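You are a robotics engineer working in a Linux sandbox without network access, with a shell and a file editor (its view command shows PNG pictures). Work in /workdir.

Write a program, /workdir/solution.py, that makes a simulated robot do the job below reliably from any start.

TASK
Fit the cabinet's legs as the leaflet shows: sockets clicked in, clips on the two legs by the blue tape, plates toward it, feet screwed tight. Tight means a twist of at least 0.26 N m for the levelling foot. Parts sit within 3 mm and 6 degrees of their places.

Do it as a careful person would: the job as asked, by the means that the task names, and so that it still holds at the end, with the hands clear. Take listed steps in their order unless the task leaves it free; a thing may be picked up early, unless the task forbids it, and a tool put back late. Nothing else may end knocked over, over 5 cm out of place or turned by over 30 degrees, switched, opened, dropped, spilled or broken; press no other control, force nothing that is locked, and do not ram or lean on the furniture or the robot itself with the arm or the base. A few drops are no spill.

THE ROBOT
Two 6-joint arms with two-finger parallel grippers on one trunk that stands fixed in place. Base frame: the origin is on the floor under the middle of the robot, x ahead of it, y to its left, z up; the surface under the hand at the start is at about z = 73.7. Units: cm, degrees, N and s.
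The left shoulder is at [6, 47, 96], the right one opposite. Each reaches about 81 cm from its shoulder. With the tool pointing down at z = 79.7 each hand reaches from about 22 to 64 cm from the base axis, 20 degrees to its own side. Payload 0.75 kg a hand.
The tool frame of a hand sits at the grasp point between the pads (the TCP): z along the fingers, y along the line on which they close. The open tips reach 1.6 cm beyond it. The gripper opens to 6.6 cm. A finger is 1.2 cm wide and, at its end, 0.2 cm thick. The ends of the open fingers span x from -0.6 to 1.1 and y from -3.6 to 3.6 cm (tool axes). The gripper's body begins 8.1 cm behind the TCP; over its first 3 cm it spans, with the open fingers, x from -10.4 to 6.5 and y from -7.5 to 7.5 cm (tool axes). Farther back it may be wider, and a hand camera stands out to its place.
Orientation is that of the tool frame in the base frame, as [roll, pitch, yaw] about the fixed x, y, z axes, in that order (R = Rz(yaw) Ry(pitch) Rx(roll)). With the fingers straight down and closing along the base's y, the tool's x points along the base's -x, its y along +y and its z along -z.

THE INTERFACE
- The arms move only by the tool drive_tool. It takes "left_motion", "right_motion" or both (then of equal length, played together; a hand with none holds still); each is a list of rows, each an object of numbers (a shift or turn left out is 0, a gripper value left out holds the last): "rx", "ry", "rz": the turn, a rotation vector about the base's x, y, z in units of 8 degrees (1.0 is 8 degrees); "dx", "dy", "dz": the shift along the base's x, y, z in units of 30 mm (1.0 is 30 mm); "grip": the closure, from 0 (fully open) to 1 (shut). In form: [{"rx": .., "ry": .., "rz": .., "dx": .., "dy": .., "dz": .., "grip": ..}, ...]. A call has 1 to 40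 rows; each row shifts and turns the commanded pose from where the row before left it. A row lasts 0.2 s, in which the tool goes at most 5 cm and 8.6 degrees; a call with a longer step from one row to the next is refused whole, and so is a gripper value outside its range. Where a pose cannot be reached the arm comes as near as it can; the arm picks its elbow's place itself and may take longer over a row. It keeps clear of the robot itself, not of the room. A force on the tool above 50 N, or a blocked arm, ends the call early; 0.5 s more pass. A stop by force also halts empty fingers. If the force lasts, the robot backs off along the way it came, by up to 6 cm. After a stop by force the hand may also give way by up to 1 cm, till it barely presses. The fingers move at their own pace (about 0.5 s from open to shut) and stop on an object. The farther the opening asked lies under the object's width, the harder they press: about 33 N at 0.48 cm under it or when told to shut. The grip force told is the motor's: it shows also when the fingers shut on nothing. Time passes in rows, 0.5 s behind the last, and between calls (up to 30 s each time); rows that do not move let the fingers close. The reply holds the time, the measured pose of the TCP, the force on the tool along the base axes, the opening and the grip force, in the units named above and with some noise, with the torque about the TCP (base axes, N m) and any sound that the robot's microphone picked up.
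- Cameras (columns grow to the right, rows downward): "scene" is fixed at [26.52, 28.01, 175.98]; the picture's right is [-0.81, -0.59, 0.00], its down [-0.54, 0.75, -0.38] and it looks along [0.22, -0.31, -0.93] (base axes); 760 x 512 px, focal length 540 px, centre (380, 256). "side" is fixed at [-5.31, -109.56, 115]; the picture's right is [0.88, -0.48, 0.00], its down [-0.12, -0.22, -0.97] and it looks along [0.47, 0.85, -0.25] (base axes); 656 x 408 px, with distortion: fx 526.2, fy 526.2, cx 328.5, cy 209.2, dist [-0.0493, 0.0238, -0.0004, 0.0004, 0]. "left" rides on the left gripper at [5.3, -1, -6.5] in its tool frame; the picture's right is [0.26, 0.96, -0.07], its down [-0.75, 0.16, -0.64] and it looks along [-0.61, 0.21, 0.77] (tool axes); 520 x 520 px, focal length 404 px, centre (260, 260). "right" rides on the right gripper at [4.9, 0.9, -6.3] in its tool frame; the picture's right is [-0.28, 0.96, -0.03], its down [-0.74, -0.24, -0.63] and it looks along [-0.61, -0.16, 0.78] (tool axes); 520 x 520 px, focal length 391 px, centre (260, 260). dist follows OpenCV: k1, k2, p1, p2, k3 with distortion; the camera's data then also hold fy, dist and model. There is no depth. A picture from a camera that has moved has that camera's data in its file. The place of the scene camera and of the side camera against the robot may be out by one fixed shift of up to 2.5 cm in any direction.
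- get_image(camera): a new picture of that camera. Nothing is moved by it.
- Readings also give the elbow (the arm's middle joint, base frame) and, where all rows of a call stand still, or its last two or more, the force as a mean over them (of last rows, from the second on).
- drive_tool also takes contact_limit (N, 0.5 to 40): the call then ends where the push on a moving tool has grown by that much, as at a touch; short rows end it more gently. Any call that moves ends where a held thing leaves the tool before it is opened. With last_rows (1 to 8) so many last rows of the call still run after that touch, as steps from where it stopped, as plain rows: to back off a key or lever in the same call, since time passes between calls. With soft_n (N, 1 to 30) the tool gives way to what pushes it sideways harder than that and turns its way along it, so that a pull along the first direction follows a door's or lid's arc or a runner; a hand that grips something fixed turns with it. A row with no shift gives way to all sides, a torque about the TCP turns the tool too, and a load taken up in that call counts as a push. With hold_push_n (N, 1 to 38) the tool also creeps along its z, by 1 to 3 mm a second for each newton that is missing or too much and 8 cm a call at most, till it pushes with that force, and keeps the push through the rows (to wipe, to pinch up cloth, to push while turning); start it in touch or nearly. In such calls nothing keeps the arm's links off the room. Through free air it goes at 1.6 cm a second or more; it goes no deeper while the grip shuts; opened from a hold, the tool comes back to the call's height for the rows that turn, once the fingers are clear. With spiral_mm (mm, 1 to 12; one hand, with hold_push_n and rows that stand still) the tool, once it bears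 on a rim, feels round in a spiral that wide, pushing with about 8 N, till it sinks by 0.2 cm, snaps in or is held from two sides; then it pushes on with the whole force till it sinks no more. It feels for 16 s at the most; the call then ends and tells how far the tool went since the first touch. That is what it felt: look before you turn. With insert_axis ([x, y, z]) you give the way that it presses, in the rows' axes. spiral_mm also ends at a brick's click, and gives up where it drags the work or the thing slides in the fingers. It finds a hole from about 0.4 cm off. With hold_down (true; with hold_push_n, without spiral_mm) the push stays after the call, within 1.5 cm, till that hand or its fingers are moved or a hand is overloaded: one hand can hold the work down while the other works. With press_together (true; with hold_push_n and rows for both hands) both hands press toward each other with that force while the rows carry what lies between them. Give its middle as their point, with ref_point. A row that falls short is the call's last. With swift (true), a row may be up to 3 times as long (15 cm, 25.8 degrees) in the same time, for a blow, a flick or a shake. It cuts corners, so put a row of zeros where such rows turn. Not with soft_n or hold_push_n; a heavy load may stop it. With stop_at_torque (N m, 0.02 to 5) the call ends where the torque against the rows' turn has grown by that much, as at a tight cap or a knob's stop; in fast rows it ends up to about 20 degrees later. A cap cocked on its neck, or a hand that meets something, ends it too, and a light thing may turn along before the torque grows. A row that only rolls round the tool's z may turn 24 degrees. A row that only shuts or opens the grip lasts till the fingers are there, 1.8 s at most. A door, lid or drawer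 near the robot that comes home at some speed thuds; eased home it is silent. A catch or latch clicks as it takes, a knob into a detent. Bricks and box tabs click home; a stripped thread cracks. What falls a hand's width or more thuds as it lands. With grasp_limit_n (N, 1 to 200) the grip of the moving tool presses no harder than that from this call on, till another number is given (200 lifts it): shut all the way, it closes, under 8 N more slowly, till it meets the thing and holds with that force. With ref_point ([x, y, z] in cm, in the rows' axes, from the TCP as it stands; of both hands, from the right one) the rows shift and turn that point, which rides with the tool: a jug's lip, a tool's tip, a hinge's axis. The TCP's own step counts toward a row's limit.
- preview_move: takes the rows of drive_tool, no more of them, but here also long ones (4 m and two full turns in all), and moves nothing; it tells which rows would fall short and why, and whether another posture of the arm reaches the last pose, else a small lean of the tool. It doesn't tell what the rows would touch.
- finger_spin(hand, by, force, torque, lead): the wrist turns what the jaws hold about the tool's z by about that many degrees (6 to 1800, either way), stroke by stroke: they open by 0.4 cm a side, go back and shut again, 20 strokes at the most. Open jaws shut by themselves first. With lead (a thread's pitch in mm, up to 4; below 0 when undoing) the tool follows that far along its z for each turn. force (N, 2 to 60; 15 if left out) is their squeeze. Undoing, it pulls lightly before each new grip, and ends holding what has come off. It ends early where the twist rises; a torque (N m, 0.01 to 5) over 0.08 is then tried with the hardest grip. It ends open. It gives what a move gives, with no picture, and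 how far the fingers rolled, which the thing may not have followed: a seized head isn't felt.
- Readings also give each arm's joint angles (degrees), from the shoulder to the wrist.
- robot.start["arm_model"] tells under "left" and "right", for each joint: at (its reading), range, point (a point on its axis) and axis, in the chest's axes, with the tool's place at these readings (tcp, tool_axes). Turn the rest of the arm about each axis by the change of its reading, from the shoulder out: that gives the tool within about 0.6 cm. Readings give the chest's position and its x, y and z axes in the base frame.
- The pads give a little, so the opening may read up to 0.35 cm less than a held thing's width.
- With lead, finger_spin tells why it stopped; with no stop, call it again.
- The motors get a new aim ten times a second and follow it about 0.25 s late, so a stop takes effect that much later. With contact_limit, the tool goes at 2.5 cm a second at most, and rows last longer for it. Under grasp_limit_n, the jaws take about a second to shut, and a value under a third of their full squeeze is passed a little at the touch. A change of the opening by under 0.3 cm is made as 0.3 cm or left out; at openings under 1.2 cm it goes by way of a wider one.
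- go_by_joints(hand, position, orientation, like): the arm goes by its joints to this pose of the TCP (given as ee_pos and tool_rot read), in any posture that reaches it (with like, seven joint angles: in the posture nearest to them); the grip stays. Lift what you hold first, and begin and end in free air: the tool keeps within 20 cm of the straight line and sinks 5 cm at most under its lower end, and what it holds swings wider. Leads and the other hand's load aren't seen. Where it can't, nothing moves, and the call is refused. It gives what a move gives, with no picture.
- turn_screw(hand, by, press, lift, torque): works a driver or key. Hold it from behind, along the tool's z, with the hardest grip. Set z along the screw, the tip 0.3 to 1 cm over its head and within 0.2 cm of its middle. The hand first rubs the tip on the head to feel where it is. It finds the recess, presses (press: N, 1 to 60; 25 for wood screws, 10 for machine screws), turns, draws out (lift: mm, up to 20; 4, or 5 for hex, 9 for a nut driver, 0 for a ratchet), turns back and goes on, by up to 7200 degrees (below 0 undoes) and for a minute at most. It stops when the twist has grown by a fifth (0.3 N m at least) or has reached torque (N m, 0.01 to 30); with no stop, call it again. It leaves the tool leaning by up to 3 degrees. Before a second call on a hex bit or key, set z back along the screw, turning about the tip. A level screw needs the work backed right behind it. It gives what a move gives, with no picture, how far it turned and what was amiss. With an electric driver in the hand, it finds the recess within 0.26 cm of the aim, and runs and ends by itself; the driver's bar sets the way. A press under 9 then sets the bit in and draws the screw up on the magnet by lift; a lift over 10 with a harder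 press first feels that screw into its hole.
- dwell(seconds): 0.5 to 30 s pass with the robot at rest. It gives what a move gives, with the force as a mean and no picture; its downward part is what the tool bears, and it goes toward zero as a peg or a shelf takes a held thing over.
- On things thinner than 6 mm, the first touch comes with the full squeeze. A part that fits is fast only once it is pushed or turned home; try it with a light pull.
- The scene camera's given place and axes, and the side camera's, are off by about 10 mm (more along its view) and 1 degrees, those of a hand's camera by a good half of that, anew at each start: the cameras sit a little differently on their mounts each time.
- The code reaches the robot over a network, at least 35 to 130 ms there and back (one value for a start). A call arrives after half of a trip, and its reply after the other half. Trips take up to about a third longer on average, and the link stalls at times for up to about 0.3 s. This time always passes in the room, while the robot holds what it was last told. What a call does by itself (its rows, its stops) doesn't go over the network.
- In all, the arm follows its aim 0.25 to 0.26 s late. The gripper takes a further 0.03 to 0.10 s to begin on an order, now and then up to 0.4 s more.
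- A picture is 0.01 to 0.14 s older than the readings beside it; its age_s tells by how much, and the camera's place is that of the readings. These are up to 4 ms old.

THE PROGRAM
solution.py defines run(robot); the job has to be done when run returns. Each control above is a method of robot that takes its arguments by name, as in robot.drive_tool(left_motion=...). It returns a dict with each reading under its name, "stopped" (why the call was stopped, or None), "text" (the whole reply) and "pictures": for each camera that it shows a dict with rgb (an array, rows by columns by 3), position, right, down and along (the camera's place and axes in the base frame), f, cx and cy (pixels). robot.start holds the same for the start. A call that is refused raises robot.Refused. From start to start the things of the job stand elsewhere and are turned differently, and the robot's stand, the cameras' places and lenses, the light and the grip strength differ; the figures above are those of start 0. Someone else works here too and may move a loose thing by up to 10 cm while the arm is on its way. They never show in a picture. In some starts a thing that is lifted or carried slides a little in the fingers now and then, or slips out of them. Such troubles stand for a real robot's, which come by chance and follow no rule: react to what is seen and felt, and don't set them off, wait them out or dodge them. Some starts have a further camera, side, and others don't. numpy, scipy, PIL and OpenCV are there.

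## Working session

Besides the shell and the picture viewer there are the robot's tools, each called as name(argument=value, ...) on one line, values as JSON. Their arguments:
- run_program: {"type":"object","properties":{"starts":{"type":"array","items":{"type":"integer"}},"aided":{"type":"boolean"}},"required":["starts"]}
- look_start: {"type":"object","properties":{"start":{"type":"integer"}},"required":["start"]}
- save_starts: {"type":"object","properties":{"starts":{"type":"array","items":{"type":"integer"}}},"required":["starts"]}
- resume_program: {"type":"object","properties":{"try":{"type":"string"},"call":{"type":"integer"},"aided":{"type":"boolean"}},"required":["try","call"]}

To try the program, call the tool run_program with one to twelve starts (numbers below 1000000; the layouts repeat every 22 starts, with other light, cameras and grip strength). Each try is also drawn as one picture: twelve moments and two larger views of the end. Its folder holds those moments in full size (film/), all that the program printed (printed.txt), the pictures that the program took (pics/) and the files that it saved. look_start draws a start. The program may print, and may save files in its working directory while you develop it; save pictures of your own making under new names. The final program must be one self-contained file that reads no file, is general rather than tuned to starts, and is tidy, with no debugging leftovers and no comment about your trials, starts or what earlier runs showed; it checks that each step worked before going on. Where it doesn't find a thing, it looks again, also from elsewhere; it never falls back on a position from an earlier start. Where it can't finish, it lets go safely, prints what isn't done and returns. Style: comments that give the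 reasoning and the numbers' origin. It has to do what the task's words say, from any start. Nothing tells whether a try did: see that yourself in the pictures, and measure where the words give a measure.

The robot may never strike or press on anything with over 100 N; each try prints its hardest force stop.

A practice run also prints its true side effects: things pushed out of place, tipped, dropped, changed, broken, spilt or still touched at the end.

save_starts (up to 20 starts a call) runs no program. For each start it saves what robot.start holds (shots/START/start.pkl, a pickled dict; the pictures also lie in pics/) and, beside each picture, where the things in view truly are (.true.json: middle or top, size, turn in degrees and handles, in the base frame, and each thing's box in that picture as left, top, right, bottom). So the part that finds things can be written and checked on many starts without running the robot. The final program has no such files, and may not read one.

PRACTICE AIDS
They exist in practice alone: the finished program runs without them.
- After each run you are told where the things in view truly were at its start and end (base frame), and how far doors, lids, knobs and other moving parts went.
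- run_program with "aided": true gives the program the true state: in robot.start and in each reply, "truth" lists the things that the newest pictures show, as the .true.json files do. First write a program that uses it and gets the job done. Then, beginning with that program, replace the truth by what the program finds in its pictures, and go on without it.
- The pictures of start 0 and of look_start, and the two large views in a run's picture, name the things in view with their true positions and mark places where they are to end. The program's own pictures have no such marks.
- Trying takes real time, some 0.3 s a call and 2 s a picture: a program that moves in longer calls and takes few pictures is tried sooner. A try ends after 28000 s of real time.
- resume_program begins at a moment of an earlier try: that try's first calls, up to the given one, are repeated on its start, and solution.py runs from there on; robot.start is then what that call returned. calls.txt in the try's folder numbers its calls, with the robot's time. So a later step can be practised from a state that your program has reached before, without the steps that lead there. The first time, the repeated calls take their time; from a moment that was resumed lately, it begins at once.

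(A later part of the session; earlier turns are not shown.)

```bash
cd /workdir && cat src/10_geometry.py src/20_arm.py
```

```text
import itertools

import cv2
import numpy as np
from scipy.ndimage import map_coordinates
from scipy.optimize import least_squares
from scipy.spatial.transform import Rotation

# ---------------------------------------------------------------------------
# Geometry. Poses are 4 x 4 matrices; lengths are in cm, angles in degrees.
# ---------------------------------------------------------------------------

UP = np.array([0.0, 0.0, 1.0])
DOWN = np.diag([-1.0, 1.0, -1.0])  # the tool's axes with the fingers straight down
norm = np.linalg.norm
inv = np.linalg.inv


def rot(vector):
    return cv2.Rodrigues(np.radians(np.asarray(vector, float)))[0]


def rotvec(matrix):
    return np.degrees(Rotation.from_matrix(matrix[:3, :3]).as_rotvec())


def rot_y(angle):
    return rot([0, angle, 0])


def rot_z(angle):
    return rot([0, 0, angle])


def frame(position=(0, 0, 0), axes=np.eye(3)):
    pose = np.eye(4)
    pose[:3, :3], pose[:3, 3] = axes, position
    return pose


def upright(position, yaw):
    return frame(position, rot_z(yaw))


def from_six(six):
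    return frame(six[:3], rot(six[3:]))


def to_six(pose):
    return np.r_[pose[:3, 3], rotvec(pose)]


def carry(pose, points):
    return np.asarray(points, float) @ pose[:3, :3].T + pose[:3, 3]


def shifted(pose, shift):
    return frame(pose[:3, 3] + shift, pose[:3, :3])


def raised(pose, height):
    return shifted(pose, UP * height)


def turned(pose, centre, angle):
    """The pose turned about the plumb line through centre."""
    return upright(centre, angle) @ frame(-np.asarray(centre)) @ pose


def between(a, b, share):
    turn = rotvec(b[:3, :3] @ a[:3, :3].T)
    return frame(a[:3, 3] + (b[:3, 3] - a[:3, 3]) * share, rot(turn * share) @ a[:3, :3])


def heading(vector):
    return float(np.degrees(np.arctan2(vector[1], vector[0])))


def toward(angle):
    return rot_z(angle)[:, 0]


def yaw_of(pose):
    return heading(pose[:3, 0])


def tilt_of(pose):
    return float(np.degrees(np.arccos(np.clip(pose[2, 2], -1, 1))))


def wrap(angle, period=360.0):
    return (angle + period / 2) % period - period / 2


def unit(vector):
    return vector / np.maximum(norm(vector, axis=-1, keepdims=True), 1e-9)


def leaning(azimuth, lean):
    """Tool axes with the fingers swung up from plumb by lean, toward azimuth."""
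    return rot_z(azimuth) @ rot_y(-lean) @ DOWN


class Trouble(Exception):
    """A step that didn't work; its text says which."""


class Stopped(Trouble):
    """A move that the robot ended early."""


# ---------------------------------------------------------------------------
# The arms
# ---------------------------------------------------------------------------

JOINTS = [0, 1, 3, 4, 5, 6]  # the third of the seven readings is a joint that can't move
OPENING = 6.6
STRAIGHTEST = 24.0  # least bend of the elbow: straighter, the arm no longer follows its rows
# The servos, measured as command minus reading in slow free moves and in touch:
LINK_WEIGHTS = (7.8, 6.9, 8.8)  # N: upper arm, forearm, hand
SAG = np.array([0, 0.165, 0.17, 0.4, 0.4, 0])  # degrees per N m of that weight
STICTION = np.array([0.28, 0.05, 0.4, 0.15, 0.15, 0.29])  # degrees; see Arm.stiction
STIFFNESS = np.array([0.75, 4.6, 4.0, 1.4, 1.4, 0.18])  # N m per degree


class Link:
    """The robot, its newest readings and the sounds heard."""

    def __init__(self, robot):
        self.robot, self.last, self.heard = robot, robot.start, ""

    def call(self, control, **arguments):
        self.last = getattr(self.robot, control)(**arguments)
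        self.heard += " ".join(line for line in self.last["text"].lower().split("\n")
                               if not line.startswith(("left", "right", "chest", "t:")))
        return self.last

    def picture(self, camera):
        return self.robot.get_image(camera=camera)["pictures"][camera]


class Arm:
    """One arm: its kinematics as read and as they truly are, and moves that allow for its soft joints."""

    def __init__(self, link, side):
        self.link, self.side = link, side
        start = link.robot.start
        model = start["arm_model"][side]
        points = np.array(model["point"]) + np.round(start["chest position"], 1)
        self.shoulder = points[1]
        upper, fore = points[3] - points[1], points[5] - points[3]
        self.lengths = norm(upper), norm(fore), norm(np.subtract(model["tcp"], model["point"][5]))
        self.crook = np.degrees(np.arccos(unit(upper) @ unit(fore))) - model["at"][3]
        self.sense = np.sign(model["axis"][0][2])  # the left arm counts its three rolls backward
        self.limits = np.array(model["range"])[JOINTS]
        self.bracket = inv(self.forward(np.array(model["at"])[JOINTS])) @ camera_pose(start["pictures"][side])
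        # What calibration finds: the joints' zero errors, the arm's true base, the camera's true seat.
        self.zero, self.base, self.mount = np.zeros(6), np.eye(4), self.bracket
        self.command = self.forward(self.q)  # rows are relative, so their sum is kept here
        self.trim = np.zeros(6)  # what the servo model misses; learnt while settling
        self.drift = np.zeros(6)  # the way in which each joint was last driven
        self.load = None  # the thing in the fingers, with its pose in the tool's frame

    # Kinematics

    def chain(self, q):
        """The tool's pose, and each joint's axis and a point on it."""
        waist = rot_z(self.sense * q[0])
        elbow = self.shoulder + waist @ rot_y(q[1] - self.crook)[:, 2] * self.lengths[0]
        fore = waist @ rot_y(q[1] + q[2]) @ rot_z(self.sense * q[3])
        wrist = elbow + fore[:, 2] * self.lengths[1]
        hand = fore @ rot_y(q[4]) @ rot_z(self.sense * q[5])
        axes = [UP * self.sense, waist[:, 1], waist[:, 1],
                fore[:, 2] * self.sense, fore[:, 1], hand[:, 2] * self.sense]
        points = [self.shoulder, self.shoulder, elbow, wrist, wrist, wrist]
        return frame(wrist + hand[:, 2] * self.lengths[2], hand), np.array(axes), np.array(points)

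    def forward(self, q):
        return self.chain(q)[0]

    def span(self, bend):
        upper, fore, _ = self.lengths
        return np.sqrt(upper ** 2 + fore ** 2 + 2 * upper * fore * np.cos(np.radians(bend)))

    def wrist(self, poses):
        """From the shoulder to the wrist, at one true pose of the tool or many."""
        return poses[..., :3, 3] - poses[..., :3, 2] * self.lengths[2] - carry(self.base, self.shoulder)

    def slack(self, poses):
        """How much farther the arm could stretch."""
        return self.span(STRAIGHTEST) - norm(self.wrist(poses), axis=-1)

    def strain(self, poses, most_twist=120.0):
        """How unwelcome poses are: leaning, twisted, stretched. It is infinite where the arm can't go."""
        wrist, fingers, slack = self.wrist(poses), poses[..., :3, 2], self.slack(poses)
        out = np.arctan2(wrist[..., 1], wrist[..., 0])
        drop = np.arccos(unit(wrist)[..., 2]) + np.arccos(np.minimum(norm(wrist, axis=-1) / self.span(0), 1))
        fore = np.stack([np.sin(drop) * np.cos(out), np.sin(drop) * np.sin(out), np.cos(drop)], axis=-1)
        pitch = np.degrees(np.arccos(np.clip((fore * fingers).sum(axis=-1), -1, 1)))
        twist = np.abs(wrap(np.degrees(np.arctan2(poses[..., 1, 1], poses[..., 0, 1]) - out) - 90))
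        lean = np.degrees(np.arccos(np.clip(-fingers[..., 2], -1, 1)))
        possible = (slack > 0.2) & (pitch > 20) & (pitch < 118) & (twist < most_twist)  # a straight wrist is singular
        return np.where(possible, lean / 12 + (twist / 70) ** 2 + 0.7 * np.maximum(2.5 - slack, 0), np.inf)

    def eased(self, pose):
        """The pose, leaning outward as much more as it takes to reach it."""
        for _ in range(20):
            if self.slack(pose) > 0.3:
                break
            pose = frame(pose[:3, 3], rot(toward(self.outward(pose[:3, 3]) - 90) * 1.5) @ pose[:3, :3])
        return pose

    def joints(self, pose):
        """The readings at which the tool truly has this pose, or comes nearest to it."""
        pose = inv(self.base) @ pose
        upper, fore, hand = self.lengths
        wrist = pose[:3, 3] - pose[:3, 2] * hand - self.shoulder
        span = min(norm(wrist), self.span(STRAIGHTEST - 1))
        bend = np.arccos((span ** 2 - upper ** 2 - fore ** 2) / (2 * upper * fore))
        rise = np.arctan2(norm(wrist[:2]), wrist[2]) - np.arctan2(fore * np.sin(bend), upper + fore * np.cos(bend))
        waist = heading(wrist)
        rest = (rot_z(waist) @ rot_y(np.degrees(rise + bend))).T @ pose[:3, :3]
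        roll, pitch = heading(rest[:, 2]), tilt_of(rest)
        spin = yaw_of((rot_z(roll) @ rot_y(pitch)).T @ rest)
        return np.array([self.sense * waist, np.degrees(rise) + self.crook, np.degrees(bend) - self.crook,
                         self.sense * roll, pitch, self.sense * spin]) - self.zero

    def outward(self, point):
        return heading(point[:2] - self.shoulder[:2])

    # Readings

    def reading(self, name):
        return np.array(self.link.last[f"{self.side}_{name}"], float)

    @property
    def q(self):
        """The joints. They are told to 0.1 degree (1 mm at the tool), so the finer pose reading refines them."""
        q = self.reading("joint angles")[JOINTS]
        pose, axes, points = self.chain(q)
        read = Rotation.from_euler("xyz", self.reading("tool_rot"), degrees=True).as_matrix()
        rates = np.vstack([5 * np.radians(np.cross(axes, pose[:3, 3] - points)).T, axes.T, np.eye(6)])
        gaps = np.r_[5 * (self.reading("ee_pos") - pose[:3, 3]), rotvec(read @ pose[:3, :3].T), np.zeros(6)]
        return q + np.linalg.lstsq(rates, gaps, rcond=None)[0]

    @property
    def tool(self):
        return self.base @ self.forward(self.q + self.zero)

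    @property
    def gap(self):
        return float(self.reading("finger_gap"))

    # The servos

    def weight_torques(self, q):
        pose, axes, points = self.chain(q)
        middles = [(points[1] + points[2]) / 2, (points[2] + points[3]) / 2, 0.55 * points[3] + 0.45 * pose[:3, 3]]
        torques = np.zeros(6)
        for middle, weight, count in zip(middles, LINK_WEIGHTS, (2, 3, 6)):
            torques[:count] -= weight * np.cross(axes, middle - points)[:count, 2] / 100
        return torques

    def aim(self, q, drift, push=None):
        """The joint command that rests at q when driven the ways of drift, and pushes there with a force."""
        torques = self.weight_torques(q)
        stiction = STICTION + [0, 0.095 * abs(torques[1]), 0, 0, 0, 0]  # the shoulder's grows with its load
        command = q - SAG * torques + stiction * drift + self.trim
        if push is not None:
            pose, axes, points = self.chain(q)
            command += np.cross(axes, pose[:3, 3] - points) @ push / 100 / STIFFNESS
        return command

    def rows(self, commands, grip=None, swift=False):
        rows = []
        for q in commands:
            first, goal = self.command, self.forward(q)
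            turn = norm(rotvec(goal[:3, :3] @ first[:3, :3].T)) / (3 if swift else 1)
            count = int(max(norm(goal[:3, 3] - first[:3, 3]) / 4.9, turn / 8.4)) + 1  # a row's limits
            for i in range(count):
                pose = between(first, goal, (i + 1) / count)
                step = np.r_[(pose[:3, 3] - self.command[:3, 3]) / 3,
                             rotvec(pose[:3, :3] @ self.command[:3, :3].T) / 8]
                rows.append(dict(zip(("dx", "dy", "dz", "rx", "ry", "rz"), step.tolist())))
                self.command = pose
        if grip is not None:
            rows[0]["grip"] = closure(grip)
        return rows

    def drive(self, rows, **options):
        for first in range(0, len(rows), 40):
            reply = self.link.call("drive_tool", **{f"{self.side}_motion": rows[first:first + 40]}, **options)
            if reply["stopped"]:
                self.command = None
                raise Stopped(f"the {self.side} arm was stopped ({reply['stopped']})")

    def play(self, commands, grip=None, **options):
        self.drive(self.rows(commands, grip, options.get("swift")), **options)

    def track(self, poses, push=None):
        """Joint commands along true poses, each joint led by its stiction in the way that it has to go."""
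        commands, last = [], self.q
        for pose in poses:
            q = self.joints(pose)
            moves = np.abs(q - last) > 0.06
            self.drift = np.where(moves, np.sign(q - last), self.drift * 0.6)
            last = np.where(moves, q, last)
            commands.append(self.aim(q, self.drift, push))
        return commands

    def path(self, goals, pace):
        """Poses, one a row, on straight lines through the goals; pace (cm a row) eases off at both ends."""
        poses = [self.tool] + list(goals)
        lengths = [max(norm(b[:3, 3] - a[:3, 3]), norm(rotvec(b @ inv(a))) * pace / 7.5, 1e-3)
                   for a, b in zip(poses, poses[1:])]
        marks = np.r_[0, np.cumsum(lengths)]
        count = int(marks[-1] / pace) + 3
        steps = np.minimum(np.minimum(np.arange(count) + 1, (count - np.arange(count)) ** 1.5 / 2.5), 2)
        places = np.interp(np.cumsum(steps) / steps.sum() * marks[-1], marks, np.arange(len(poses)))
        legs = np.minimum(places.astype(int), len(goals) - 1)
        return [between(poses[i], poses[i + 1], place - i) for i, place in zip(legs, places)]

    def sweep(self, a, b):
        """Poses on the line from a to b, turning as the joints would, so never through the wrist's stop."""
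        first, last = self.joints(a), self.joints(b)
        return [self.eased(frame(between(a, b, share)[:3, 3],
                                 (self.base @ self.forward(first + (last - first) * share + self.zero))[:3, :3]))
                for share in np.linspace(0, 1, 7)]

    # Moves

    def move(self, *goals, pace=3.5, grip=None, **options):
        self.play(self.track(self.path(goals, pace)), grip, **options)

    def settle(self, goal, within=0.06, point=(0, 0, 0), tries=8):
        """Works the tool's point to within that many cm of its goal, sideways. Only in free air."""
        target = self.joints(goal)
        for attempt in range(tries + 1):
            tool, miss = self.tool, target - self.q
            off = carry(goal, point) - carry(tool, point)
            self.trim += 0.6 * np.clip(miss, -1, 1) * np.abs(self.drift)
            near = norm(off[:2]) < within and abs(off[2]) < 2.5 * within
            if near and norm(rotvec(goal @ inv(tool))) < 10 * within or attempt == tries:
                return attempt
            self.drift = np.sign(miss) * (np.abs(miss) > np.array([0.5, 1.5, 1.0, 1.7, 1.7, 4.0]) * within)
            self.play([self.aim(target, self.drift)])

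    def jump(self, goal):
        """Goes to a true pose by an absolute order, after which the command is known exactly."""
        pose = self.forward(self.aim(self.joints(goal), 0))
        angles = Rotation.from_matrix(pose[:3, :3]).as_euler("xyz", degrees=True)
        self.link.call("go_by_joints", hand=self.side, position=pose[:3, 3].tolist(), orientation=angles.tolist(),
                       like=np.insert(self.joints(goal), 2, 0).tolist())
        self.command = pose

    def push(self, pose, force):
        """Bears straight down with that many newtons, where the tool is at or near the pose."""
        self.play(self.track([pose, pose], -UP * force))

    def relax(self):
        """Takes the force off whatever the tool touches, so that nothing springs when the fingers open."""
        self.drift = np.zeros(6)
        self.play([self.aim(self.q, 0)] * 2)

        self.drive([{"grip": closure(opening)}, {"dx": 0.0}])

    def back_off(self, height=5.0):
        """Rises by plain rows, then makes the command known again; a stopped call leaves it unknown."""
        self.drive([{"dz": height / 3 / 5}] * 5)
        self.jump(self.eased(self.tool))


def closure(opening):
    return float(np.clip(1 - opening / OPENING, 0, 1))


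def camera_pose(picture):
    axes = np.array([picture["right"], picture["down"], picture["along"]], float).T
    return frame(picture["position"], Rotation.from_matrix(axes).as_matrix())
```

```bash
cd /workdir && cat src/30_shapes.py src/40_vision.py
```

```text
# ---------------------------------------------------------------------------
# The things. Sizes were measured in pictures, for a panel 38 cm long; the whole kit is
# larger or smaller by one common scale, which calibration finds.
# ---------------------------------------------------------------------------

# How a face differs from what lies round it, as weights of red, green and blue.
DARK, PALE, WOOD, BLUE = range(4)
TINTS = np.array([[-0.33, -0.34, -0.33], [-0.6, 0.0, 1.6], [1.5, 0.0, -0.5], [-1.0, 0.0, 1.0]], np.float32)


def disc(radius, z, x=0.0, y=0.0, count=48):
    angles = np.arange(count) * 2 * np.pi / count
    return np.c_[x + radius * np.cos(angles), y + radius * np.sin(angles), np.full(count, z)]


def oblong(x0, x1, y0, y1, z):
    return np.array([[x0, y0, z], [x1, y0, z], [x1, y1, z], [x0, y1, z]], float)


def prism(face, height):
    return np.vstack([face, face + UP * height])


def drum(radius, z0, z1, bevel):
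    return np.vstack([prism(disc(radius - bevel, z0), z1 - z0), prism(disc(radius, z0 + bevel), z1 - z0 - 2 * bevel)])


def along(corners, step, lengths=None, closed=True):
    """Evenly spread points on a polygon, and its direction at each."""
    ends = np.roll(corners, -1, axis=0)
    lengths = norm(ends - corners, axis=1) if lengths is None else lengths
    marks = np.r_[0, np.cumsum(lengths if closed else lengths[:-1])]
    count = max(int(marks[-1] / step), 1)
    places = np.interp((np.arange(count) + 0.5) / count * marks[-1], marks, np.arange(len(marks)))
    i = np.minimum(places.astype(int), len(corners) - 1)
    return corners[i] + (ends - corners)[i] * (places - i)[:, None], unit((ends - corners)[i])


class Shape:
    """A kind of thing. Its origin is the middle of the face that it rests on when fitted, z is up.

    solids and stems are convex; stems (pegs, tenon, stud) are hidden while the thing sits in a hole.
    marks are edges on upward faces: (points, directions, tint), with the tinted side on their left."""

    def __init__(self, name, scale, tint, solids=(), stems=(), marks=(), waist=0.0, period=None):
        self.name, self.scale, self.tint = name, scale, tint
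        self.solids, self.stems = [s * scale for s in solids], [s * scale for s in stems]
        self.marks = [(points * scale, ways, shade) for points, ways, shade in marks]
        self.waist = waist * scale  # its width where the fingers take it
        self.period = period  # the turn after which it looks the same; None if it is round
        corners = np.vstack(self.solids + self.stems + [np.zeros(3)])
        self.height, self.stem = corners[:, 2].max(), -corners[:, 2].min()
        self.radius = norm(corners[:, :2], axis=1).max()


PANEL = np.array([19.0, 14.5, 1.8])  # half length, half depth, thickness; the tape is at -y
CORNERS = {"front left": (-13.5, -9.0, 0), "front right": (13.5, -9.0, 0),
           "back left": (-13.5, 9.0, 0), "back right": (13.5, 9.0, 0)}
PEG_OFFSET = 1.6
TAPE_EDGE = -12.9
BOARDS = {"panel": PANEL, "socket block": np.array([8.5, 8.0, 1.8]), "leg block": np.array([8.0, 15.5, 2.2])}
HOMES = {"socket": "socket block", "leg": "leg block", "foot": "leg block"}  # the pegs lie along their block's x


def make_shapes(scale):
    x, y, _ = PANEL
    rim = np.array([[x, TAPE_EDGE, 0], [x, y, 0], [-x, y, 0], [-x, TAPE_EDGE, 0]])
    tape = np.array([[x, TAPE_EDGE, 0.04], [-x, TAPE_EDGE, 0.04]])
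    holes = [(*along(disc(0.5, 0, cx + side * PEG_OFFSET, cy), 0.2), DARK)
             for cx, cy, _ in CORNERS.values() for side in (-1, 1)]
    plate = np.array([[-0.9, -2.51, 1.75], [-2.17, -2.51, 1.75], [-2.17, -2.87, 1.75]])
    plate = np.vstack([plate, plate[::-1] * [-1, 1, 1]])
    shapes = [
        Shape("panel", scale, WOOD, period=360,
              marks=[(*along(rim, 0.5, closed=False), WOOD), (*along(tape, 0.5, closed=False), BLUE)] + holes),
        Shape("socket", scale, DARK, waist=4.2, period=180,
              solids=[drum(2.7, 0, 0.38, 0.04), drum(2.09, 0.3, 2.7, 0.08)],
              stems=[prism(disc(0.43, -1.2, side * PEG_OFFSET, count=16), 1.2) for side in (-1, 1)],
              marks=[(*along(oblong(-1.025, 1.025, -1.025, 1.025, 2.7), 0.2), DARK)]),
        Shape("leg", scale, DARK, waist=3.2, period=90,
              solids=[drum(1.6, 0, 7.5, 0.09)],
              stems=[prism(oblong(-0.935, 0.935, -0.935, 0.935, -1.8), 1.8)],
              marks=[(*along(disc(1.105, 7.39), 0.25), DARK)]),
        Shape("clip", scale, PALE, waist=4.15, period=360,  # ring, plate (at -y, as the panel's tape), neck
              solids=[drum(2.075, 0, 1.8, 0.1), prism(oblong(-2.17, 2.17, -2.85, -2.51, 0.05), 1.7),
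                      prism(oblong(-0.79, 0.79, -2.6, -1.9, 0.07), 1.66)],
              marks=[(*along(disc(1.78, 1.76)[::-1], 0.25), PALE),
                     (*along(np.roll(disc(2.05, 1.74), 8, axis=0)[:41], 0.3, closed=False), PALE),
                     (*along(plate, 0.45, closed=False), PALE)]),
        Shape("foot", scale, PALE, waist=4.75,
              solids=[drum(2.32, 0, 1.6, 0.09)],
              stems=[drum(1.0, -1.8, 0, 0.1)],
              marks=[(*along(disc(2.32, 1.51), 0.25), PALE)])]
    shapes += [Shape(name, scale, WOOD, period=180, marks=[(*along(slab(np.eye(4), *BOARDS[name][:2]), 0.5), WOOD)])
               for name in set(HOMES.values())]
    return {shape.name: shape for shape in shapes}


def slab(pose, half_length, half_depth):
    """The corners of a board's top."""
    return carry(pose, oblong(-half_length, half_length, -half_depth, half_depth, 0))


class Thing:
    """A shape at a pose. It is sunk while its stem is in a hole."""

    def __init__(self, shape, pose, sunk=True):
        self.shape, self.pose, self.sunk = shape, pose, sunk

    def at(self, pose):
        return Thing(self.shape, pose, self.sunk)

    @property
    def kind(self):
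        return self.shape.name

    @property
    def place(self):
        return self.pose[:3, 3]

    @property
    def solids(self):
        return self.shape.solids + ([] if self.sunk else self.shape.stems)

    @property
    def bodies(self):
        return [carry(self.pose, solid) for solid in self.solids]

    @property
    def top(self):
        return carry(self.pose, UP * self.shape.height)

    def outside(self, points):
        """How far points lie outside this board, seen from above; below 0 over it."""
        return (np.abs(carry(inv(self.pose), points)[..., :2]) - BOARDS[self.kind][:2] * self.shape.scale).max(axis=-1)


# ---------------------------------------------------------------------------
# Vision: a thing's expected edges are laid on the picture and moved until they fit.
# Only steps of colour count, relative to the brightness, so light and colour cast don't matter.
# ---------------------------------------------------------------------------

BLACK = 14.0  # grey levels added to the brightness, so that the grain of dark areas isn't taken for edges


def finger_bodies(tool, gap, margin):
    """Wedges round the two fingers, as far back as a hand camera sees them."""
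    inner = gap / 2 - margin
    wedge = np.vstack([oblong(-0.6 - margin, 0.8 + margin, inner, gap / 2 + 0.3 + margin, 1.8 + margin),
                       oblong(-1.5 - margin, 1.7 + margin, inner + 0.3, gap / 2 + 3.4 + margin, -5.6)])
    return [carry(tool, wedge * [1, side, 1]) for side in (-1, 1)]


class View:
    """A picture, the pose of its camera, and the bodies (fingers, load) that hide a part of it."""

    def __init__(self, picture, pose, cover=()):
        self.rgb = np.asarray(picture["rgb"], np.float32)
        self.sharp = cv2.GaussianBlur(self.rgb, (0, 0), 0.8)
        self.focal, self.centre = picture["f"], np.array([picture["cx"], picture["cy"]]) - 0.5
        self.size = np.array(self.rgb.shape[1::-1])
        self.pose, self.cover, self.fields = pose, list(cover), {}

    def project(self, points):
        seen = (points - self.pose[:3, 3]) @ self.pose[:3, :3]
        return seen[..., :2] / np.maximum(seen[..., 2:], 0.3) * self.focal + self.centre

    def on_level(self, pixels, z):
        rays = np.c_[(pixels - self.centre) / self.focal, np.ones(len(pixels))] @ self.pose[:3, :3].T
        return self.pose[:3, 3] + rays * ((z - self.pose[2, 3]) / rays[:, 2:])

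    def pixel_size(self, point):
        return norm(point - self.pose[:3, 3]) / self.focal

    def lay(self, points, ways):
        """The pixels of edge points, and the unit normals there toward the tinted side."""
        pixels = self.project(points)
        way = unit(self.project(points + 0.01 * ways) - pixels)
        return pixels, np.stack([way[..., 1], -way[..., 0]], axis=-1)

    def mask(self, bodies, margin=2):
        mask = np.zeros(self.rgb.shape[:2], np.uint8)
        for body in bodies:
            if ((body - self.pose[:3, 3]) @ self.pose[:3, 2]).max() > 1:
                hull = cv2.convexHull(np.round(self.project(body)).astype(np.int32))
                cv2.fillConvexPoly(mask, hull, 1)
                cv2.polylines(mask, [hull], True, 1, 2 * margin)
        mask[:3] = mask[-3:] = mask[:, :3] = mask[:, -3:] = 1
        return mask > 0

    def read(self, image, pixels):
        index = np.clip(np.round(pixels), 0, self.size - 1).astype(int)
        return image[index[..., 1], index[..., 0]]

    def field(self, blur):
        """For each pixel and tint, the way in which that tint grows; of length near 1 at any clear edge."""
        if blur not in self.fields:
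            soft = cv2.GaussianBlur(self.rgb, (0, 0), blur)
            slopes = np.stack(np.gradient(soft @ TINTS.T, axis=(1, 0)), axis=-1)
            slopes *= (blur / (soft.mean(axis=2) + BLACK))[..., None, None]
            self.fields[blur] = slopes / np.sqrt((slopes ** 2).sum(axis=-1, keepdims=True) + 0.08 ** 2)
        return self.fields[blur]


def outline(view, thing, step=4.0):
    """The edges that a thing shows to a view: points and directions in its own frame, tints,
    and whether each is on the silhouette (the others are marks)."""
    points, ways, tints, outer = [], [], [], []
    images = [view.project(body).astype(np.float32) for body in thing.bodies]
    orders = [cv2.convexHull(image, clockwise=True, returnPoints=False)[:, 0] for image in images]
    hulls = [image[order] for image, order in zip(images, orders)]
    for i, (solid, order) in enumerate(zip(thing.solids, orders)):
        lengths = norm(np.roll(hulls[i], -1, axis=0) - hulls[i], axis=1)
        spots, directions = along(solid[order], max(step, lengths.sum() / 120), lengths)
        free = np.array([all(cv2.pointPolygonTest(hull, tuple(pixel), True) < -0.7 for hull in hulls[:i] + hulls[i + 1:])
                         for pixel in view.project(carry(thing.pose, spots))])
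        points.append(spots[free]), ways.append(directions[free])
        tints += [thing.shape.tint] * free.sum()
        outer += [True] * free.sum()
    eye = carry(inv(thing.pose), view.pose[:3, 3])
    for spots, directions, tint in thing.shape.marks:
        free = unit(eye - spots)[:, 2] > 0.15  # a face seen flatter than 9 degrees shows no marks
        points.append(spots[free]), ways.append(directions[free])
        tints += [tint] * free.sum()
        outer += [False] * free.sum()
    return np.vstack(points), np.vstack(ways), np.array(tints, int), np.array(outer, bool)


def scores(view, thing, shifts, blur, hidden):
    """How well the thing's edges agree with the picture, from -1 to 1, after each of many small shifts."""
    points, ways, tints, outer = outline(view, thing, 2.0)
    some = np.flatnonzero(~outer | (tints == DARK) | outer.all())  # the shaded sides of pale things hardly show
    some = some[np.linspace(0, len(some) - 1, min(len(some), 50 if thing.solids else 200)).astype(int)]
    points = carry(thing.pose, points[some])
    normals = view.lay(points, ways[some] @ thing.pose[:3, :3].T)[1]
    x, y, z = (np.add.outer(shifts @ axis, (points - view.pose[:3, 3]) @ axis) for axis in view.pose[:3, :3].T)
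    z = view.focal / np.maximum(z, 0.3)
    columns = np.clip(x * z + (view.centre[0] + 0.5), 0, view.size[0] - 1).astype(int)
    rows = np.clip(y * z + (view.centre[1] + 0.5), 0, view.size[1] - 1).astype(int)
    shown = ~hidden[rows, columns]
    agreement = np.einsum("spc,pc,sp->s", view.field(blur)[rows, columns, tints[some]], normals, shown)
    return agreement / np.maximum(shown.sum(axis=1), 0.6 * len(some) + 1)


def edge_offsets(view, pixels, normals, tints, reach, either_way):
    """How far along each normal the picture's edge lies, and whether there is one."""
    steps = np.arange(-reach - 1, reach + 1.1, 0.5)
    line = (pixels[:, None] + steps[None, :, None] * normals[:, None]).astype(np.float32)
    colours = cv2.remap(view.sharp, line[..., 0], line[..., 1], cv2.INTER_CUBIC, borderMode=cv2.BORDER_REPLICATE)
    change = colours[:, 2:] - colours[:, :-2]
    slope = np.einsum("psc,pc->ps", change, TINTS[tints])
    slope = np.where(either_way[:, None], np.maximum(slope, 0.7 * np.abs(change).mean(axis=2)), slope)
    before, here, after = slope[:, :-2], slope[:, 1:-1], slope[:, 2:]
    strength = here / (colours[:, 2:-2].mean(axis=2) + BLACK) * ((here >= before) & (here >= after) & (here > 1.2))
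    best = (np.sqrt(strength) * np.exp(-0.7 * (steps[2:-2] / reach) ** 2)).argmax(axis=1)
    pick = np.arange(len(best)), best
    bend = np.minimum(before[pick] - 2 * here[pick] + after[pick], -1e-6)
    return steps[2:-2][best] + 0.25 * (before[pick] - after[pick]) / bend, strength[pick] > 0.018


class Fit:
    """The pose at which a thing's edges lie best on the picture.

    doubt is how far the guess may be off along and about the axes of the frame `about` (by default
    the thing's own). Afterwards, support is the share of its visible edge that the picture confirms,
    closeness a finer measure of the same, and weight the inverse covariance of the pose in that frame."""

    def __init__(self, view, thing, doubt, reaches=(10, 6, 4, 3, 3), others=(), about=None):
        self.thing, self.weight = thing.at(thing.pose), np.zeros((6, 6))
        about = thing.pose if about is None else about
        seat, firmness = inv(thing.pose) @ about, np.diag(1 / np.array(doubt, float) ** 2)
        eye = view.pose[:3, 3]
        # Other things spoil a silhouette even from behind, but they hide marks only if they are higher.
        top = thing.place[2] + thing.shape.height
        bodies = [body for other in others for body in other.bodies]
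        hidden = view.mask(view.cover + [body for body in bodies if body[:, 2].max() > top + 0.2], 3)
        spoilt = view.mask(view.cover + bodies, 3)
        # The knurl of a foot makes its outline wave by this many pixels.
        rough = 0.07 / view.pixel_size(thing.place) if thing.shape.name == "foot" else 0.0
        for reach in reaches:
            pose = self.thing.pose
            local, ways, tints, outer = outline(view, self.thing)
            pixels, normals = view.lay(carry(pose, local), ways @ pose[:3, :3].T)
            shown = ~np.where(outer, view.read(spoilt, pixels), view.read(hidden, pixels))
            local, tints, outer, pixels, normals = (a[shown] for a in (local, tints, outer, pixels, normals))
            self.support, self.closeness, self.count = 0.0, 0.0, len(local)
            if self.count < 12:
                return
            offsets, found = edge_offsets(view, pixels, normals, tints, reach + rough, outer & (tints == PALE))
            for _ in range(4):
                here, points = self.thing.pose @ seat, carry(self.thing.pose, local)
                misses = ((view.project(points) - pixels) * normals).sum(axis=1) - offsets
                seen = (points - eye) @ view.pose[:3, :3]
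                pull = np.c_[normals, -(normals * seen[:, :2]).sum(axis=1) / seen[:, 2]] * view.focal / seen[:, 2:]
                pull = pull @ view.pose[:3, :3].T
                rates = np.c_[pull @ here[:3, :3], np.radians(np.cross(points - here[:3, 3], pull) @ here[:3, :3])]
                trust = found / (1 + (misses / (reach / 4 + rough)) ** 2) ** 2 / (1 + rough) ** 2
                self.weight = rates.T @ (rates * trust[:, None])
                step = np.linalg.solve(self.weight + firmness,
                                       rates.T @ (trust * misses) + firmness @ to_six(inv(about) @ here))
                self.thing.pose = here @ from_six(-step) @ inv(seat)
            self.support = float(np.mean(found & (np.abs(misses) < 1.3 + rough)))
            self.closeness = float(np.mean(found / (1 + (misses / (0.7 + rough)) ** 2)))
            self.debug = pixels, normals, offsets, found, misses, local  #DEV

    @property
    def pose(self):
        return self.thing.pose


def blur_for(pixel_size):
    """About 1.5 mm, in pixels: the search's step, and enough to smooth a knurl."""
    return 1.0 if pixel_size > 0.1 else 2.0 if pixel_size > 0.055 else 3.5


def grid(radius, step):
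    ticks = np.arange(-np.floor(radius / step), np.floor(radius / step) + 1) * step
    return np.stack(np.meshgrid(ticks, ticks, 0.0), axis=-1).reshape(-1, 3)


def peaks(view, guesses, shifts, blur, hidden, count):
    """The best few poses, at least 2 cm apart, among all the guesses with all the shifts."""
    found = []
    for guess in guesses:
        marks = scores(view, guess, shifts, blur, hidden)
        for _ in range(min(count, 3)):
            best = marks.argmax()
            found.append((marks[best], shifted(guess.pose, shifts[best])))
            marks[norm(shifts - shifts[best], axis=1) < 2.0] = -1
    poses = []
    for mark, pose in sorted(found, key=lambda pair: -pair[0]):
        if mark > 0 and len(poses) < count and all(norm(pose[:3, 3] - other[:3, 3]) > 2.0 for other in poses):
            poses.append(pose)
    return poses
```

```bash
cd /workdir && cat src/45_finding.py src/50_calibration.py src/60_bench.py
```

```text
# ---------------------------------------------------------------------------
# Finding things
# ---------------------------------------------------------------------------

TABLE_GUESS = 73.7  # from the robot's description; it only aims the first looks
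WORK_AREA = (24.0, 82.0)  # in x: from the robot's own stand to the end of its reach
UPRIGHT_DOUBT = (1.0, 1.0, 0.15, 0.7, 0.7, 15.0)  # of a thing that stands on a known level


def likeness(view, thing):
    """The score of a thing's edges, or 0 if its colour is wrong for its kind."""
    points, ways, _, outer = outline(view, thing, 2.0)
    pixels, normals = view.lay(carry(thing.pose, points[outer]), ways[outer] @ thing.pose[:3, :3].T)
    hidden, pixel = view.mask(view.cover), view.pixel_size(thing.place)
    shown = ~view.read(hidden, pixels)
    if shown.sum() < 12:
        return 0.0
    around = np.median(view.read(view.sharp, (pixels - normals * (2 + 0.2 / pixel))[shown]), axis=0)
    if thing.shape.tint == DARK:
        inside = view.read(view.sharp, (pixels + normals * 0.6 / pixel)[shown]).mean(axis=1)
        right = np.percentile(inside, 80) < 0.8 * around.mean()
    else:
        ring = carry(thing.pose, disc(1.9, thing.shape.height))
        right = np.median(view.read(view.rgb, view.project(ring))[:, 2]) > 0.75 * np.median(view.rgb[::8, ::8, 2])
    return float(scores(view, thing, np.zeros((1, 3)), blur_for(pixel), hidden)[0]) * right


def spot(view, thing, radius, count=3, others=(), doubt=UPRIGHT_DOUBT):
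    """Upright things of this kind, on this level, within about radius: (likeness, thing), the best first."""
    hidden, pixel = view.mask(view.cover), view.pixel_size(thing.place)
    blur, tile = blur_for(pixel), min(radius, max(3.0, 30 * pixel))
    # An outline changes with the side that it is seen from, so it is drawn anew for each tile.
    tiles = [thing.at(shifted(thing.pose, middle)) for middle in grid(radius + tile - 0.01, 2 * tile)]
    tiles = [t for t in tiles if WORK_AREA[0] - tile < t.place[0] < WORK_AREA[1] + tile
             and np.all(np.abs(view.project(t.place) - view.centre) < view.size / 2 + 2 * tile / pixel)]
    turns = {"socket": range(-45, 45, 9), "clip": range(0, 360, 8)}.get(thing.shape.name, [0])
    found = []
    for pose in peaks(view, tiles, grid(tile + blur * pixel, 1.2 * blur * pixel), blur, hidden, count):
        guesses = [thing.at(turned(pose, pose[:3, 3], turn)) for turn in turns]
        pose = (peaks(view, guesses, grid(0.3, 0.1), blur, hidden, 1) or [pose])[0]
        reaches = (10, 6, 4, 3) if pixel < 0.1 else (3, 2, 2)
        fit = Fit(view, thing.at(pose), doubt, reaches, [o for o in others if norm(o.place - pose[:3, 3]) > 3])
        if fit.support > 0.55 and WORK_AREA[0] < fit.thing.place[0] < WORK_AREA[1]:
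            found.append((likeness(view, fit.thing), fit.thing))
    return sorted((pair for pair in found if pair[0] > 0.0), key=lambda pair: -pair[0])


def find_panel(view, panel, radius, turn, doubt, others=()):
    """The best fit of the panel if it may be radius and turn away from its pose."""
    hidden = view.mask(view.cover + [body for other in others for body in other.bodies])
    guesses = [panel.at(turned(panel.pose, panel.place, angle)) for angle in np.arange(-turn, turn + 0.1, 3.0)]
    fits = [Fit(view, panel.at(pose), doubt, (26, 18, 12, 8, 5, 3, 3), others)
            for pose in peaks(view, guesses, grid(radius, 0.5), 5.0, hidden, 8) + [panel.pose]]
    return max(fits, key=lambda fit: (fit.support - 0.5) * fit.count)


def panel_by_its_tape(view):
    """The panel's rough pose and scale in the scene picture, or None. Each blue patch is tried as its tape."""
    level = TABLE_GUESS + PANEL[2]
    blueness = view.sharp @ TINTS[BLUE] / (view.sharp.mean(axis=2) + BLACK)
    _, labels, stats, _ = cv2.connectedComponentsWithStats((blueness > np.median(blueness) + 0.25).astype(np.uint8))
    shape, hidden, fits = make_shapes(1.0)["panel"], view.mask([]), []
    eye = view.pose[:3, 3]
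    for label in np.argsort(-stats[1:, cv2.CC_STAT_AREA])[:5] + 1:
        patch = view.on_level(np.argwhere(labels == label)[:, ::-1], level)
        middle = patch.mean(axis=0)
        yaw = heading(np.linalg.svd(patch - middle, full_matrices=False)[2][0])
        # A larger panel looks as a nearer one does.
        guesses = [Thing(shape, upright(eye + (middle - eye) / scale, yaw + turn) @ frame([0, PANEL[1] - 0.8, 0]))
                   for scale in np.arange(0.86, 1.15, 0.02) for turn in (-2, 0, 2, 178, 180, 182)]
        slides = np.arange(-15, 15.1, 0.5)[:, None] * toward(yaw)  # a part of the tape may be hidden
        fits += [Fit(view, Thing(shape, pose), (3, 3, 5, 0.7, 0.7, 3), (6, 4, 3, 2))
                 for pose in peaks(view, guesses, slides, 2.0, hidden, 1)]
    best = max(fits, key=lambda fit: fit.support * fit.count, default=None)
    if best is None or best.support < 0.55:
        return None
    scale = (eye[2] - level) / (eye[2] - best.pose[2, 3])
    return upright(eye + (best.thing.place - eye) * scale, yaw_of(best.pose)), scale


def table_edge(view, level, panel):
    """The table's near edge, as a frame whose x points onto the table.

    It is the first long straight edge with plain table behind it; floor boards run the same way,
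    but show nearer. If there is none, the edge is taken to be right at the panel."""
    corners = slab(panel.pose, *PANEL[:2] * panel.shape.scale)
    lengthwise = np.arange(-40, 40.1, 0.5)[:, None] * [0, 1, 0]
    logs, hidden, lines = np.log(view.sharp + BLACK), view.mask([corners], 4), []
    for yaw in np.arange(-16, 16.1, 0.4):
        ahead = (corners @ toward(yaw)).min() - np.arange(-2.4, 20, 0.2)
        pixels = view.project((lengthwise + ahead[:, None, None] * [1, 0, 0]) @ rot_z(yaw).T + UP * level)
        colours = cv2.remap(logs, *pixels.astype(np.float32).transpose(2, 0, 1), cv2.INTER_LINEAR)
        steps = np.minimum(np.abs(colours[2:] - colours[:-2]).max(axis=2) / 0.12, 1) ** 2
        plain = (1 - steps) * ~view.read(hidden, pixels[1:-1])
        shares = (steps[8:] * plain[4:-4] * plain[2:-6] * plain[:-8]).mean(axis=1)
        lines += [(share, place, yaw) for share, place in zip(shares, ahead[9:]) if share > 0.3]
    if not lines:
        return upright([corners[:, 0].min(), 0, level], 0)
    clearest = max(lines)[0]
    farthest = max(place for share, place, _ in lines if share > 0.7 * clearest)
    _, place, yaw = max(line for line in lines if line[1] > farthest - 1.0)
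    return upright(toward(yaw) * place + UP * level, yaw)


def find_block(view, shape, table, panel):
    """One of the wooden blocks that the parts come in, or None."""
    middle = [np.mean(WORK_AREA), 0, table + BOARDS[shape.name][2] * shape.scale]
    hidden = view.mask([slab(panel.pose, *PANEL[:2] * shape.scale)], 3)
    shifts = np.array([shift for shift in grid(62, 1.0) if abs(shift[0]) < 25])
    guesses = [Thing(shape, upright(middle, yaw)) for yaw in range(0, 180, 5)]
    poses = peaks(view, guesses, shifts, 3.5, hidden, 3)
    # The socket block is only 1 cm longer than wide, so the quarter turn is tried again at full sharpness.
    blocks = [Fit(view, Thing(shape, turned(pose, pose[:3, 3], turn)), (1, 1, 0.1, 0.1, 0.1, 4), (6, 4, 3, 2)).thing
              for pose in poses for turn in (0, 90)]
    marks = [scores(view, block, np.zeros((1, 3)), 1.0, hidden)[0] for block in blocks]
    log("  block", shape.name, np.array(marks))  #DEV
    return blocks[int(np.argmax(marks))] if max(marks, default=0) > 0.45 else None


# ---------------------------------------------------------------------------
# Calibration. The hands truly lie degrees from where they are read, and the parts have under 1 mm
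# of play. So each hand looks at the panel from many sides, and one fit finds the arms' errors,
# the panel's pose and the scale of the kit.
# ---------------------------------------------------------------------------

# The spread of an arm's errors: six joint zeros, the camera's seat, the arm's base (shift, turn).
ARM_DOUBT = np.array([1, 1, 1, 3, 3, 2] + [0.5] * 3 + [0.6] * 3 + [0.5] * 3 + [0.8] * 3)
# Each look: the point of the panel (toward the arm's side, toward the back), the hand's turn from
# outward, its lean, the camera's distance. Wide turns and leans tell the wrist's errors apart.
LOOKS = [(2, 0, 0, 0, 42), (8, -2, 0, 0, 30), (9, 0, 60, 0, 28), (9, -4, 130, 0, 26), (9, 0, -60, 0, 28),
         (9, -4, -130, 0, 26), (10, -6, 0, -12, 24), (0, 0, 0, 30, 34), (9, 4, 35, 25, 28), (9, 4, -35, 25, 28)]


def look_pose(arm, panel, look):
    across, back, turn, lean, distance = look
    target = carry(panel.pose, [-np.sign(arm.shoulder[1]) * across, back, 0])
    axes = leaning(arm.outward(target) + turn, lean)
    eye = axes @ arm.mount[:3, 3]
    ray = unit(axes[:, 2] * 6 - eye)  # the middle of what the fingers leave free
    pose = frame(target - ray * distance - eye, axes)
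    pose[2, 3] = max(pose[2, 3], panel.place[2] + 16)  # over the legs in their block, whatever the errors
    while arm.slack(pose) < 1.5:
        pose = shifted(pose, -0.5 * toward(arm.outward(pose[:3, 3])))
    return pose


class Calibration:
    def __init__(self, arms, pose, scale):
        self.arms, self.sights = arms, []
        self.first = np.r_[np.zeros(36), pose[:3, 3], yaw_of(pose), scale]
        self.doubt = np.r_[ARM_DOUBT, ARM_DOUBT, 4, 4, 2, 3, 0.03]
        self.values = self.first

    @property
    def panel(self):
        return Thing(make_shapes(self.values[40])["panel"], upright(self.values[36:39], self.values[39]))

    def add(self, arm, view, fit):
        """Takes in a sight of the panel, as sure as its fit, but no surer than an arm repeats itself."""
        spread = inv(fit.weight + 0.01 * np.eye(6)) + np.diag([0.03] * 3 + [0.05] * 3) ** 2
        self.sights.append((arm, arm.q, inv(view.pose) @ fit.pose, fit.thing.shape.scale,
                            np.linalg.cholesky(inv(spread)).T))
        self.values = least_squares(self.misses, self.values, x_scale=self.doubt, loss="soft_l1", f_scale=3.0,
                                    max_nfev=12).x
        self.misses(self.values)

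    def misses(self, values):
        """Sets the arms to these values and tells how badly the sights then agree."""
        for arm, errors in zip(self.arms, values[:36].reshape(2, 18)):
            arm.zero, arm.mount = errors[:6], arm.bracket @ from_six(errors[6:12])
            arm.base = frame(arm.shoulder) @ from_six(errors[12:]) @ frame(-arm.shoulder)
        panel, misses = upright(values[36:39], values[39]), [(values - self.first) / self.doubt]
        for arm, q, seen, scale, weight in self.sights:
            seen = frame(seen[:3, 3] * values[40] / scale, seen[:3, :3])
            misses.append(weight @ to_six(inv(arm.base @ arm.forward(q + arm.zero) @ arm.mount @ seen) @ panel))
        return np.concatenate(misses)


# ---------------------------------------------------------------------------
# The bench: what is where, and the looks that keep this true
# ---------------------------------------------------------------------------

STEPS = ("socket", "leg", "clip", "foot")  # the leaflet's order
# The least likeness in the scene picture, where clutter reaches 0.7 (0.4 for the clip's thin outline).
SURE = {"socket": 0.78, "leg": 0.72, "clip": 0.42, "foot": 0.8}
PANEL_DOUBT = (1.0, 1.0, 0.3, 0.3, 0.3, 3.0)


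class Bench:
    def __init__(self, robot):
        self.link = Link(robot)
        self.arms = [Arm(self.link, side) for side in ("left", "right")]
        self.shapes, self.panel, self.edge, self.scene_pose = None, None, None, None
        self.blocks, self.loose = {}, []
        self.fitted = {corner: {} for corner in CORNERS}  # by kind, with poses in the panel's frame

    @property
    def scale(self):
        return self.panel.shape.scale

    @property
    def table(self):
        return self.panel.place[2] - PANEL[2] * self.scale

    @property
    def boards(self):
        return [self.panel] + list(self.blocks.values())

    def stack(self, corner):
        return {kind: thing.at(self.panel.pose @ thing.pose) for kind, thing in self.fitted[corner].items()}

    def parts(self, but_near=None):
        """All parts on the bench, or those that don't stand at the given point."""
        parts = self.loose + [thing for corner in CORNERS for thing in self.stack(corner).values()]
        return [part for part in parts if but_near is None or norm((part.place - but_near)[:2]) > 2.5]

    def arm_for(self, corner):
        return self.arms["right" in corner]

    def seat(self, kind, corner):
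        """Where a part belongs, in the panel's frame."""
        height = {"socket": 0, "foot": self.shapes["socket"].height + self.shapes["leg"].height}
        return frame(np.array(CORNERS[corner]) * self.scale + UP * height.get(kind, self.shapes["socket"].height))

    def standing(self, kind, place, yaw):
        """A loose part upright at this place: in its block, or else on its stem."""
        board = next((board for board in self.boards if board.outside(place) < 0), None)
        sunk = board is not None and board.kind == HOMES.get(kind)
        level = (board.place[2] if board else self.table) + (0 if sunk else self.shapes[kind].stem)
        return Thing(self.shapes[kind], upright([*place[:2], level], yaw), sunk)

    # Getting about

    def travel(self, arm, goal, grip=None):
        """Goes up, over everything near the way, and down to the goal, with the other arm out of the way."""
        for other in self.arms:
            if other is not arm and norm(other.tool[:3, 3] - self.rest(other)[:3, 3]) > 6:
                self.fly(other, self.rest(other))
        self.fly(arm, goal, grip)

    def fly(self, arm, goal, grip=None):
        here = arm.tool
        way = np.linspace(here[:2, 3], goal[:2, 3], 30)
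        tops = [part.top[2] for part in self.parts() if norm(way - part.place[:2], axis=1).min() < 11]
        hang = norm(carry(arm.load.pose, -UP * arm.load.shape.stem)) if arm.load else 2.0
        level = max(tops + [TABLE_GUESS + 4]) + hang + 2.5
        if norm(way[-1] - way[0]) < 1.5:
            level = 0
        first, last = (arm.eased(raised(pose, max(level - pose[2, 3], 0))) for pose in (here, goal))
        arm.move(*arm.sweep(first, last), arm.eased(goal), pace=3.5 if arm.load else 4.3, grip=grip)

    @staticmethod
    def rest(arm):
        """Before its own shoulder, where it hides nothing from the scene camera."""
        return frame(arm.shoulder + [19, np.sign(arm.shoulder[1]) * 4, 5], DOWN)

    def park(self):
        for arm in self.arms:
            if arm.command is None:
                arm.back_off(3.0)
            if norm(arm.tool[:3, 3] - self.rest(arm)[:3, 3]) > 3:
                self.fly(arm, self.rest(arm))

    # Looking

    def view(self, arm, margin=0.06):
        return View(self.link.picture(arm.side), arm.tool @ arm.mount, finger_bodies(arm.tool, arm.gap, margin))

    def calibrate(self):
        self.park()
        picture = self.link.picture("scene")
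        scene = View(picture, camera_pose(picture))
        rough = panel_by_its_tape(scene)
        if rough is None:
            raise Trouble("the panel isn't to be seen")
        calibration = Calibration(self.arms, *rough)
        calibration.misses(calibration.values)
        for arm in self.arms:
            sights = 0
            for look in LOOKS:
                self.travel(arm, look_pose(arm, calibration.panel, look), OPENING)
                view = self.view(arm, 0.7)
                radius, turn = (10, 9) if sights == 0 else (5, 6)
                fit = find_panel(view, calibration.panel, radius, turn, (4, 4, 3, 4, 4, 5))
                log("cal", arm.side, look, fit, to_six(inv(calibration.panel.pose) @ fit.pose))  #DEV
                if fit.support > 0.85 and fit.count > 70:
                    calibration.add(arm, view, fit)
                    sights += 1
            if sights < 6:
                raise Trouble(f"the {arm.side} hand can't make out the panel")
        log("calibrated", calibration.values, calibration.misses(calibration.values)[41:].std())  #DEV
        if calibration.misses(calibration.values).std() > 3:
            raise Trouble("the looks at the panel disagree")
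        self.panel = calibration.panel
        self.shapes = make_shapes(self.scale)
        # With the panel known, the scene camera's own error shows.
        eye = scene.pose[:3, 3]
        pose = frame(eye + (rough[0][:3, 3] - eye) * self.scale / rough[1], rough[0][:3, :3])
        fit = Fit(scene, self.panel.at(pose), (3, 3, 3, 1, 1, 1), (4, 3, 2, 2))
        self.scene_pose = self.panel.pose @ inv(fit.pose) @ scene.pose

    def note_panel(self, pose):
        self.panel = self.panel.at(upright([*pose[:2, 3], self.panel.place[2]], yaw_of(pose)))

    def survey(self):
        """Finds the panel, the blocks and all loose parts anew, in the scene picture."""
        self.park()
        view = View(self.link.picture("scene"), self.scene_pose)
        self.loose = []
        fit = Fit(view, self.panel, PANEL_DOUBT, (4, 3, 2), self.parts())
        rough = panel_by_its_tape(view) if fit.support < 0.8 else None
        if rough:
            self.note_panel(rough[0])
            fit = Fit(view, self.panel, PANEL_DOUBT, (8, 5, 3, 2), self.parts())
        if fit.support < 0.6:
            raise Trouble("the panel isn't to be seen")
        self.note_panel(fit.pose)
        if self.edge is None:
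            self.edge = table_edge(view, self.table, self.panel)
        found = []
        for kind in ("socket", "clip", "leg", "foot"):  # a socket's hole is like a leg, a clip like a foot
            level = self.table + (BOARDS[HOMES[kind]][2] * self.scale if kind in HOMES else 0)
            for mark, thing in spot(view, Thing(self.shapes[kind], frame([np.mean(WORK_AREA), 0, level])), 66, 12):
                taken = any(norm((other.place - thing.place)[:2]) < 3.5 for other in found + self.parts())
                behind = view.read(view.mask([b for part in self.parts() for b in part.bodies]), view.project(thing.top))
                if mark > SURE[kind] and not taken and not behind and carry(inv(self.edge), thing.place)[0] > -2:
                    found.append(thing)
        self.blocks = {}
        for name in set(HOMES.values()):
            block = find_block(view, self.shapes[name], self.table, self.panel)
            if block:
                self.blocks[name] = block
        for thing in found:
            pixel, yaw = view.project(thing.top)[None], yaw_of(thing.pose)
            part = self.standing(thing.kind, thing.place, yaw)
            if part.sunk:
                yaw = yaw_of(self.blocks[HOMES[thing.kind]].pose)
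            self.loose.append(self.standing(thing.kind, view.on_level(pixel, part.top[2])[0], yaw))
        log("survey", self.edge[0, 3], yaw_of(self.edge), *self.boards, *self.loose)  #DEV

    def see_panel(self, view, others=()):
        """The panel's pose just as this view has it, so with the view's own small errors."""
        others = self.parts() + list(others)
        fit = Fit(view, self.panel, PANEL_DOUBT, (14, 8, 5, 3, 3), others)
        if fit.support < 0.8:
            fit = find_panel(view, self.panel, 3, 6, PANEL_DOUBT, others)
        log("  panel", fit, to_six(inv(self.panel.pose) @ fit.pose))  #DEV
        if fit.support < 0.7:
            raise Trouble("the panel isn't where it was")
        self.note_panel(fit.pose)
        return fit.pose

    def see_load(self, arm, view):
        """Finds how the part lies in the fingers, where it may have slid or swung."""
        load = arm.load.at(arm.tool @ arm.load.pose)
        up, across = load.pose[:3, 2], arm.tool[:3, 1]
        ahead = unit(np.cross(across, up))
        grip = frame(carry(load.pose, UP * GRIPS[load.kind][0] * self.scale), np.c_[ahead, np.cross(up, ahead), up])
        doubt = (0.3, 0.15, 0.3, 1.5, 4.0, 25.0 if load.kind == "leg" else 3.0)
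        turns = range(-45, 45, 15) if load.kind == "leg" else [0]  # a leg's turn only shows at its tenon

        def best_fit(poses):
            return max((Fit(view, load.at(pose @ upright((0, 0, 0), turn)), doubt, (12, 8, 5, 3, 3),
                            about=pose @ inv(load.pose) @ grip) for pose in poses for turn in turns),
                       key=lambda fit: fit.closeness)

        fit = best_fit([load.pose])
        if fit.support < 0.85:
            swung = [load.at(grip @ frame(axes=rot_y(angle)) @ inv(grip) @ load.pose) for angle in range(-24, 25, 4)]
            slides = grid(1.5, 0.1) @ np.array([ahead, up, across])
            poses = [pose for guess in swung for pose in peaks(view, [guess], slides, 3.5, view.mask(view.cover), 1)]
            fit = max(fit, best_fit(poses or [load.pose]), key=lambda fit: fit.closeness)
        log("  load", fit, to_six(inv(grip) @ fit.pose @ inv(load.pose) @ grip), fit.thing)  #DEV
        if fit.support < 0.6:
            raise Trouble(f"the {load.kind} can't be made out in the fingers")
        arm.load = load.at(inv(arm.tool) @ fit.pose)
        view.cover += fit.thing.bodies
```

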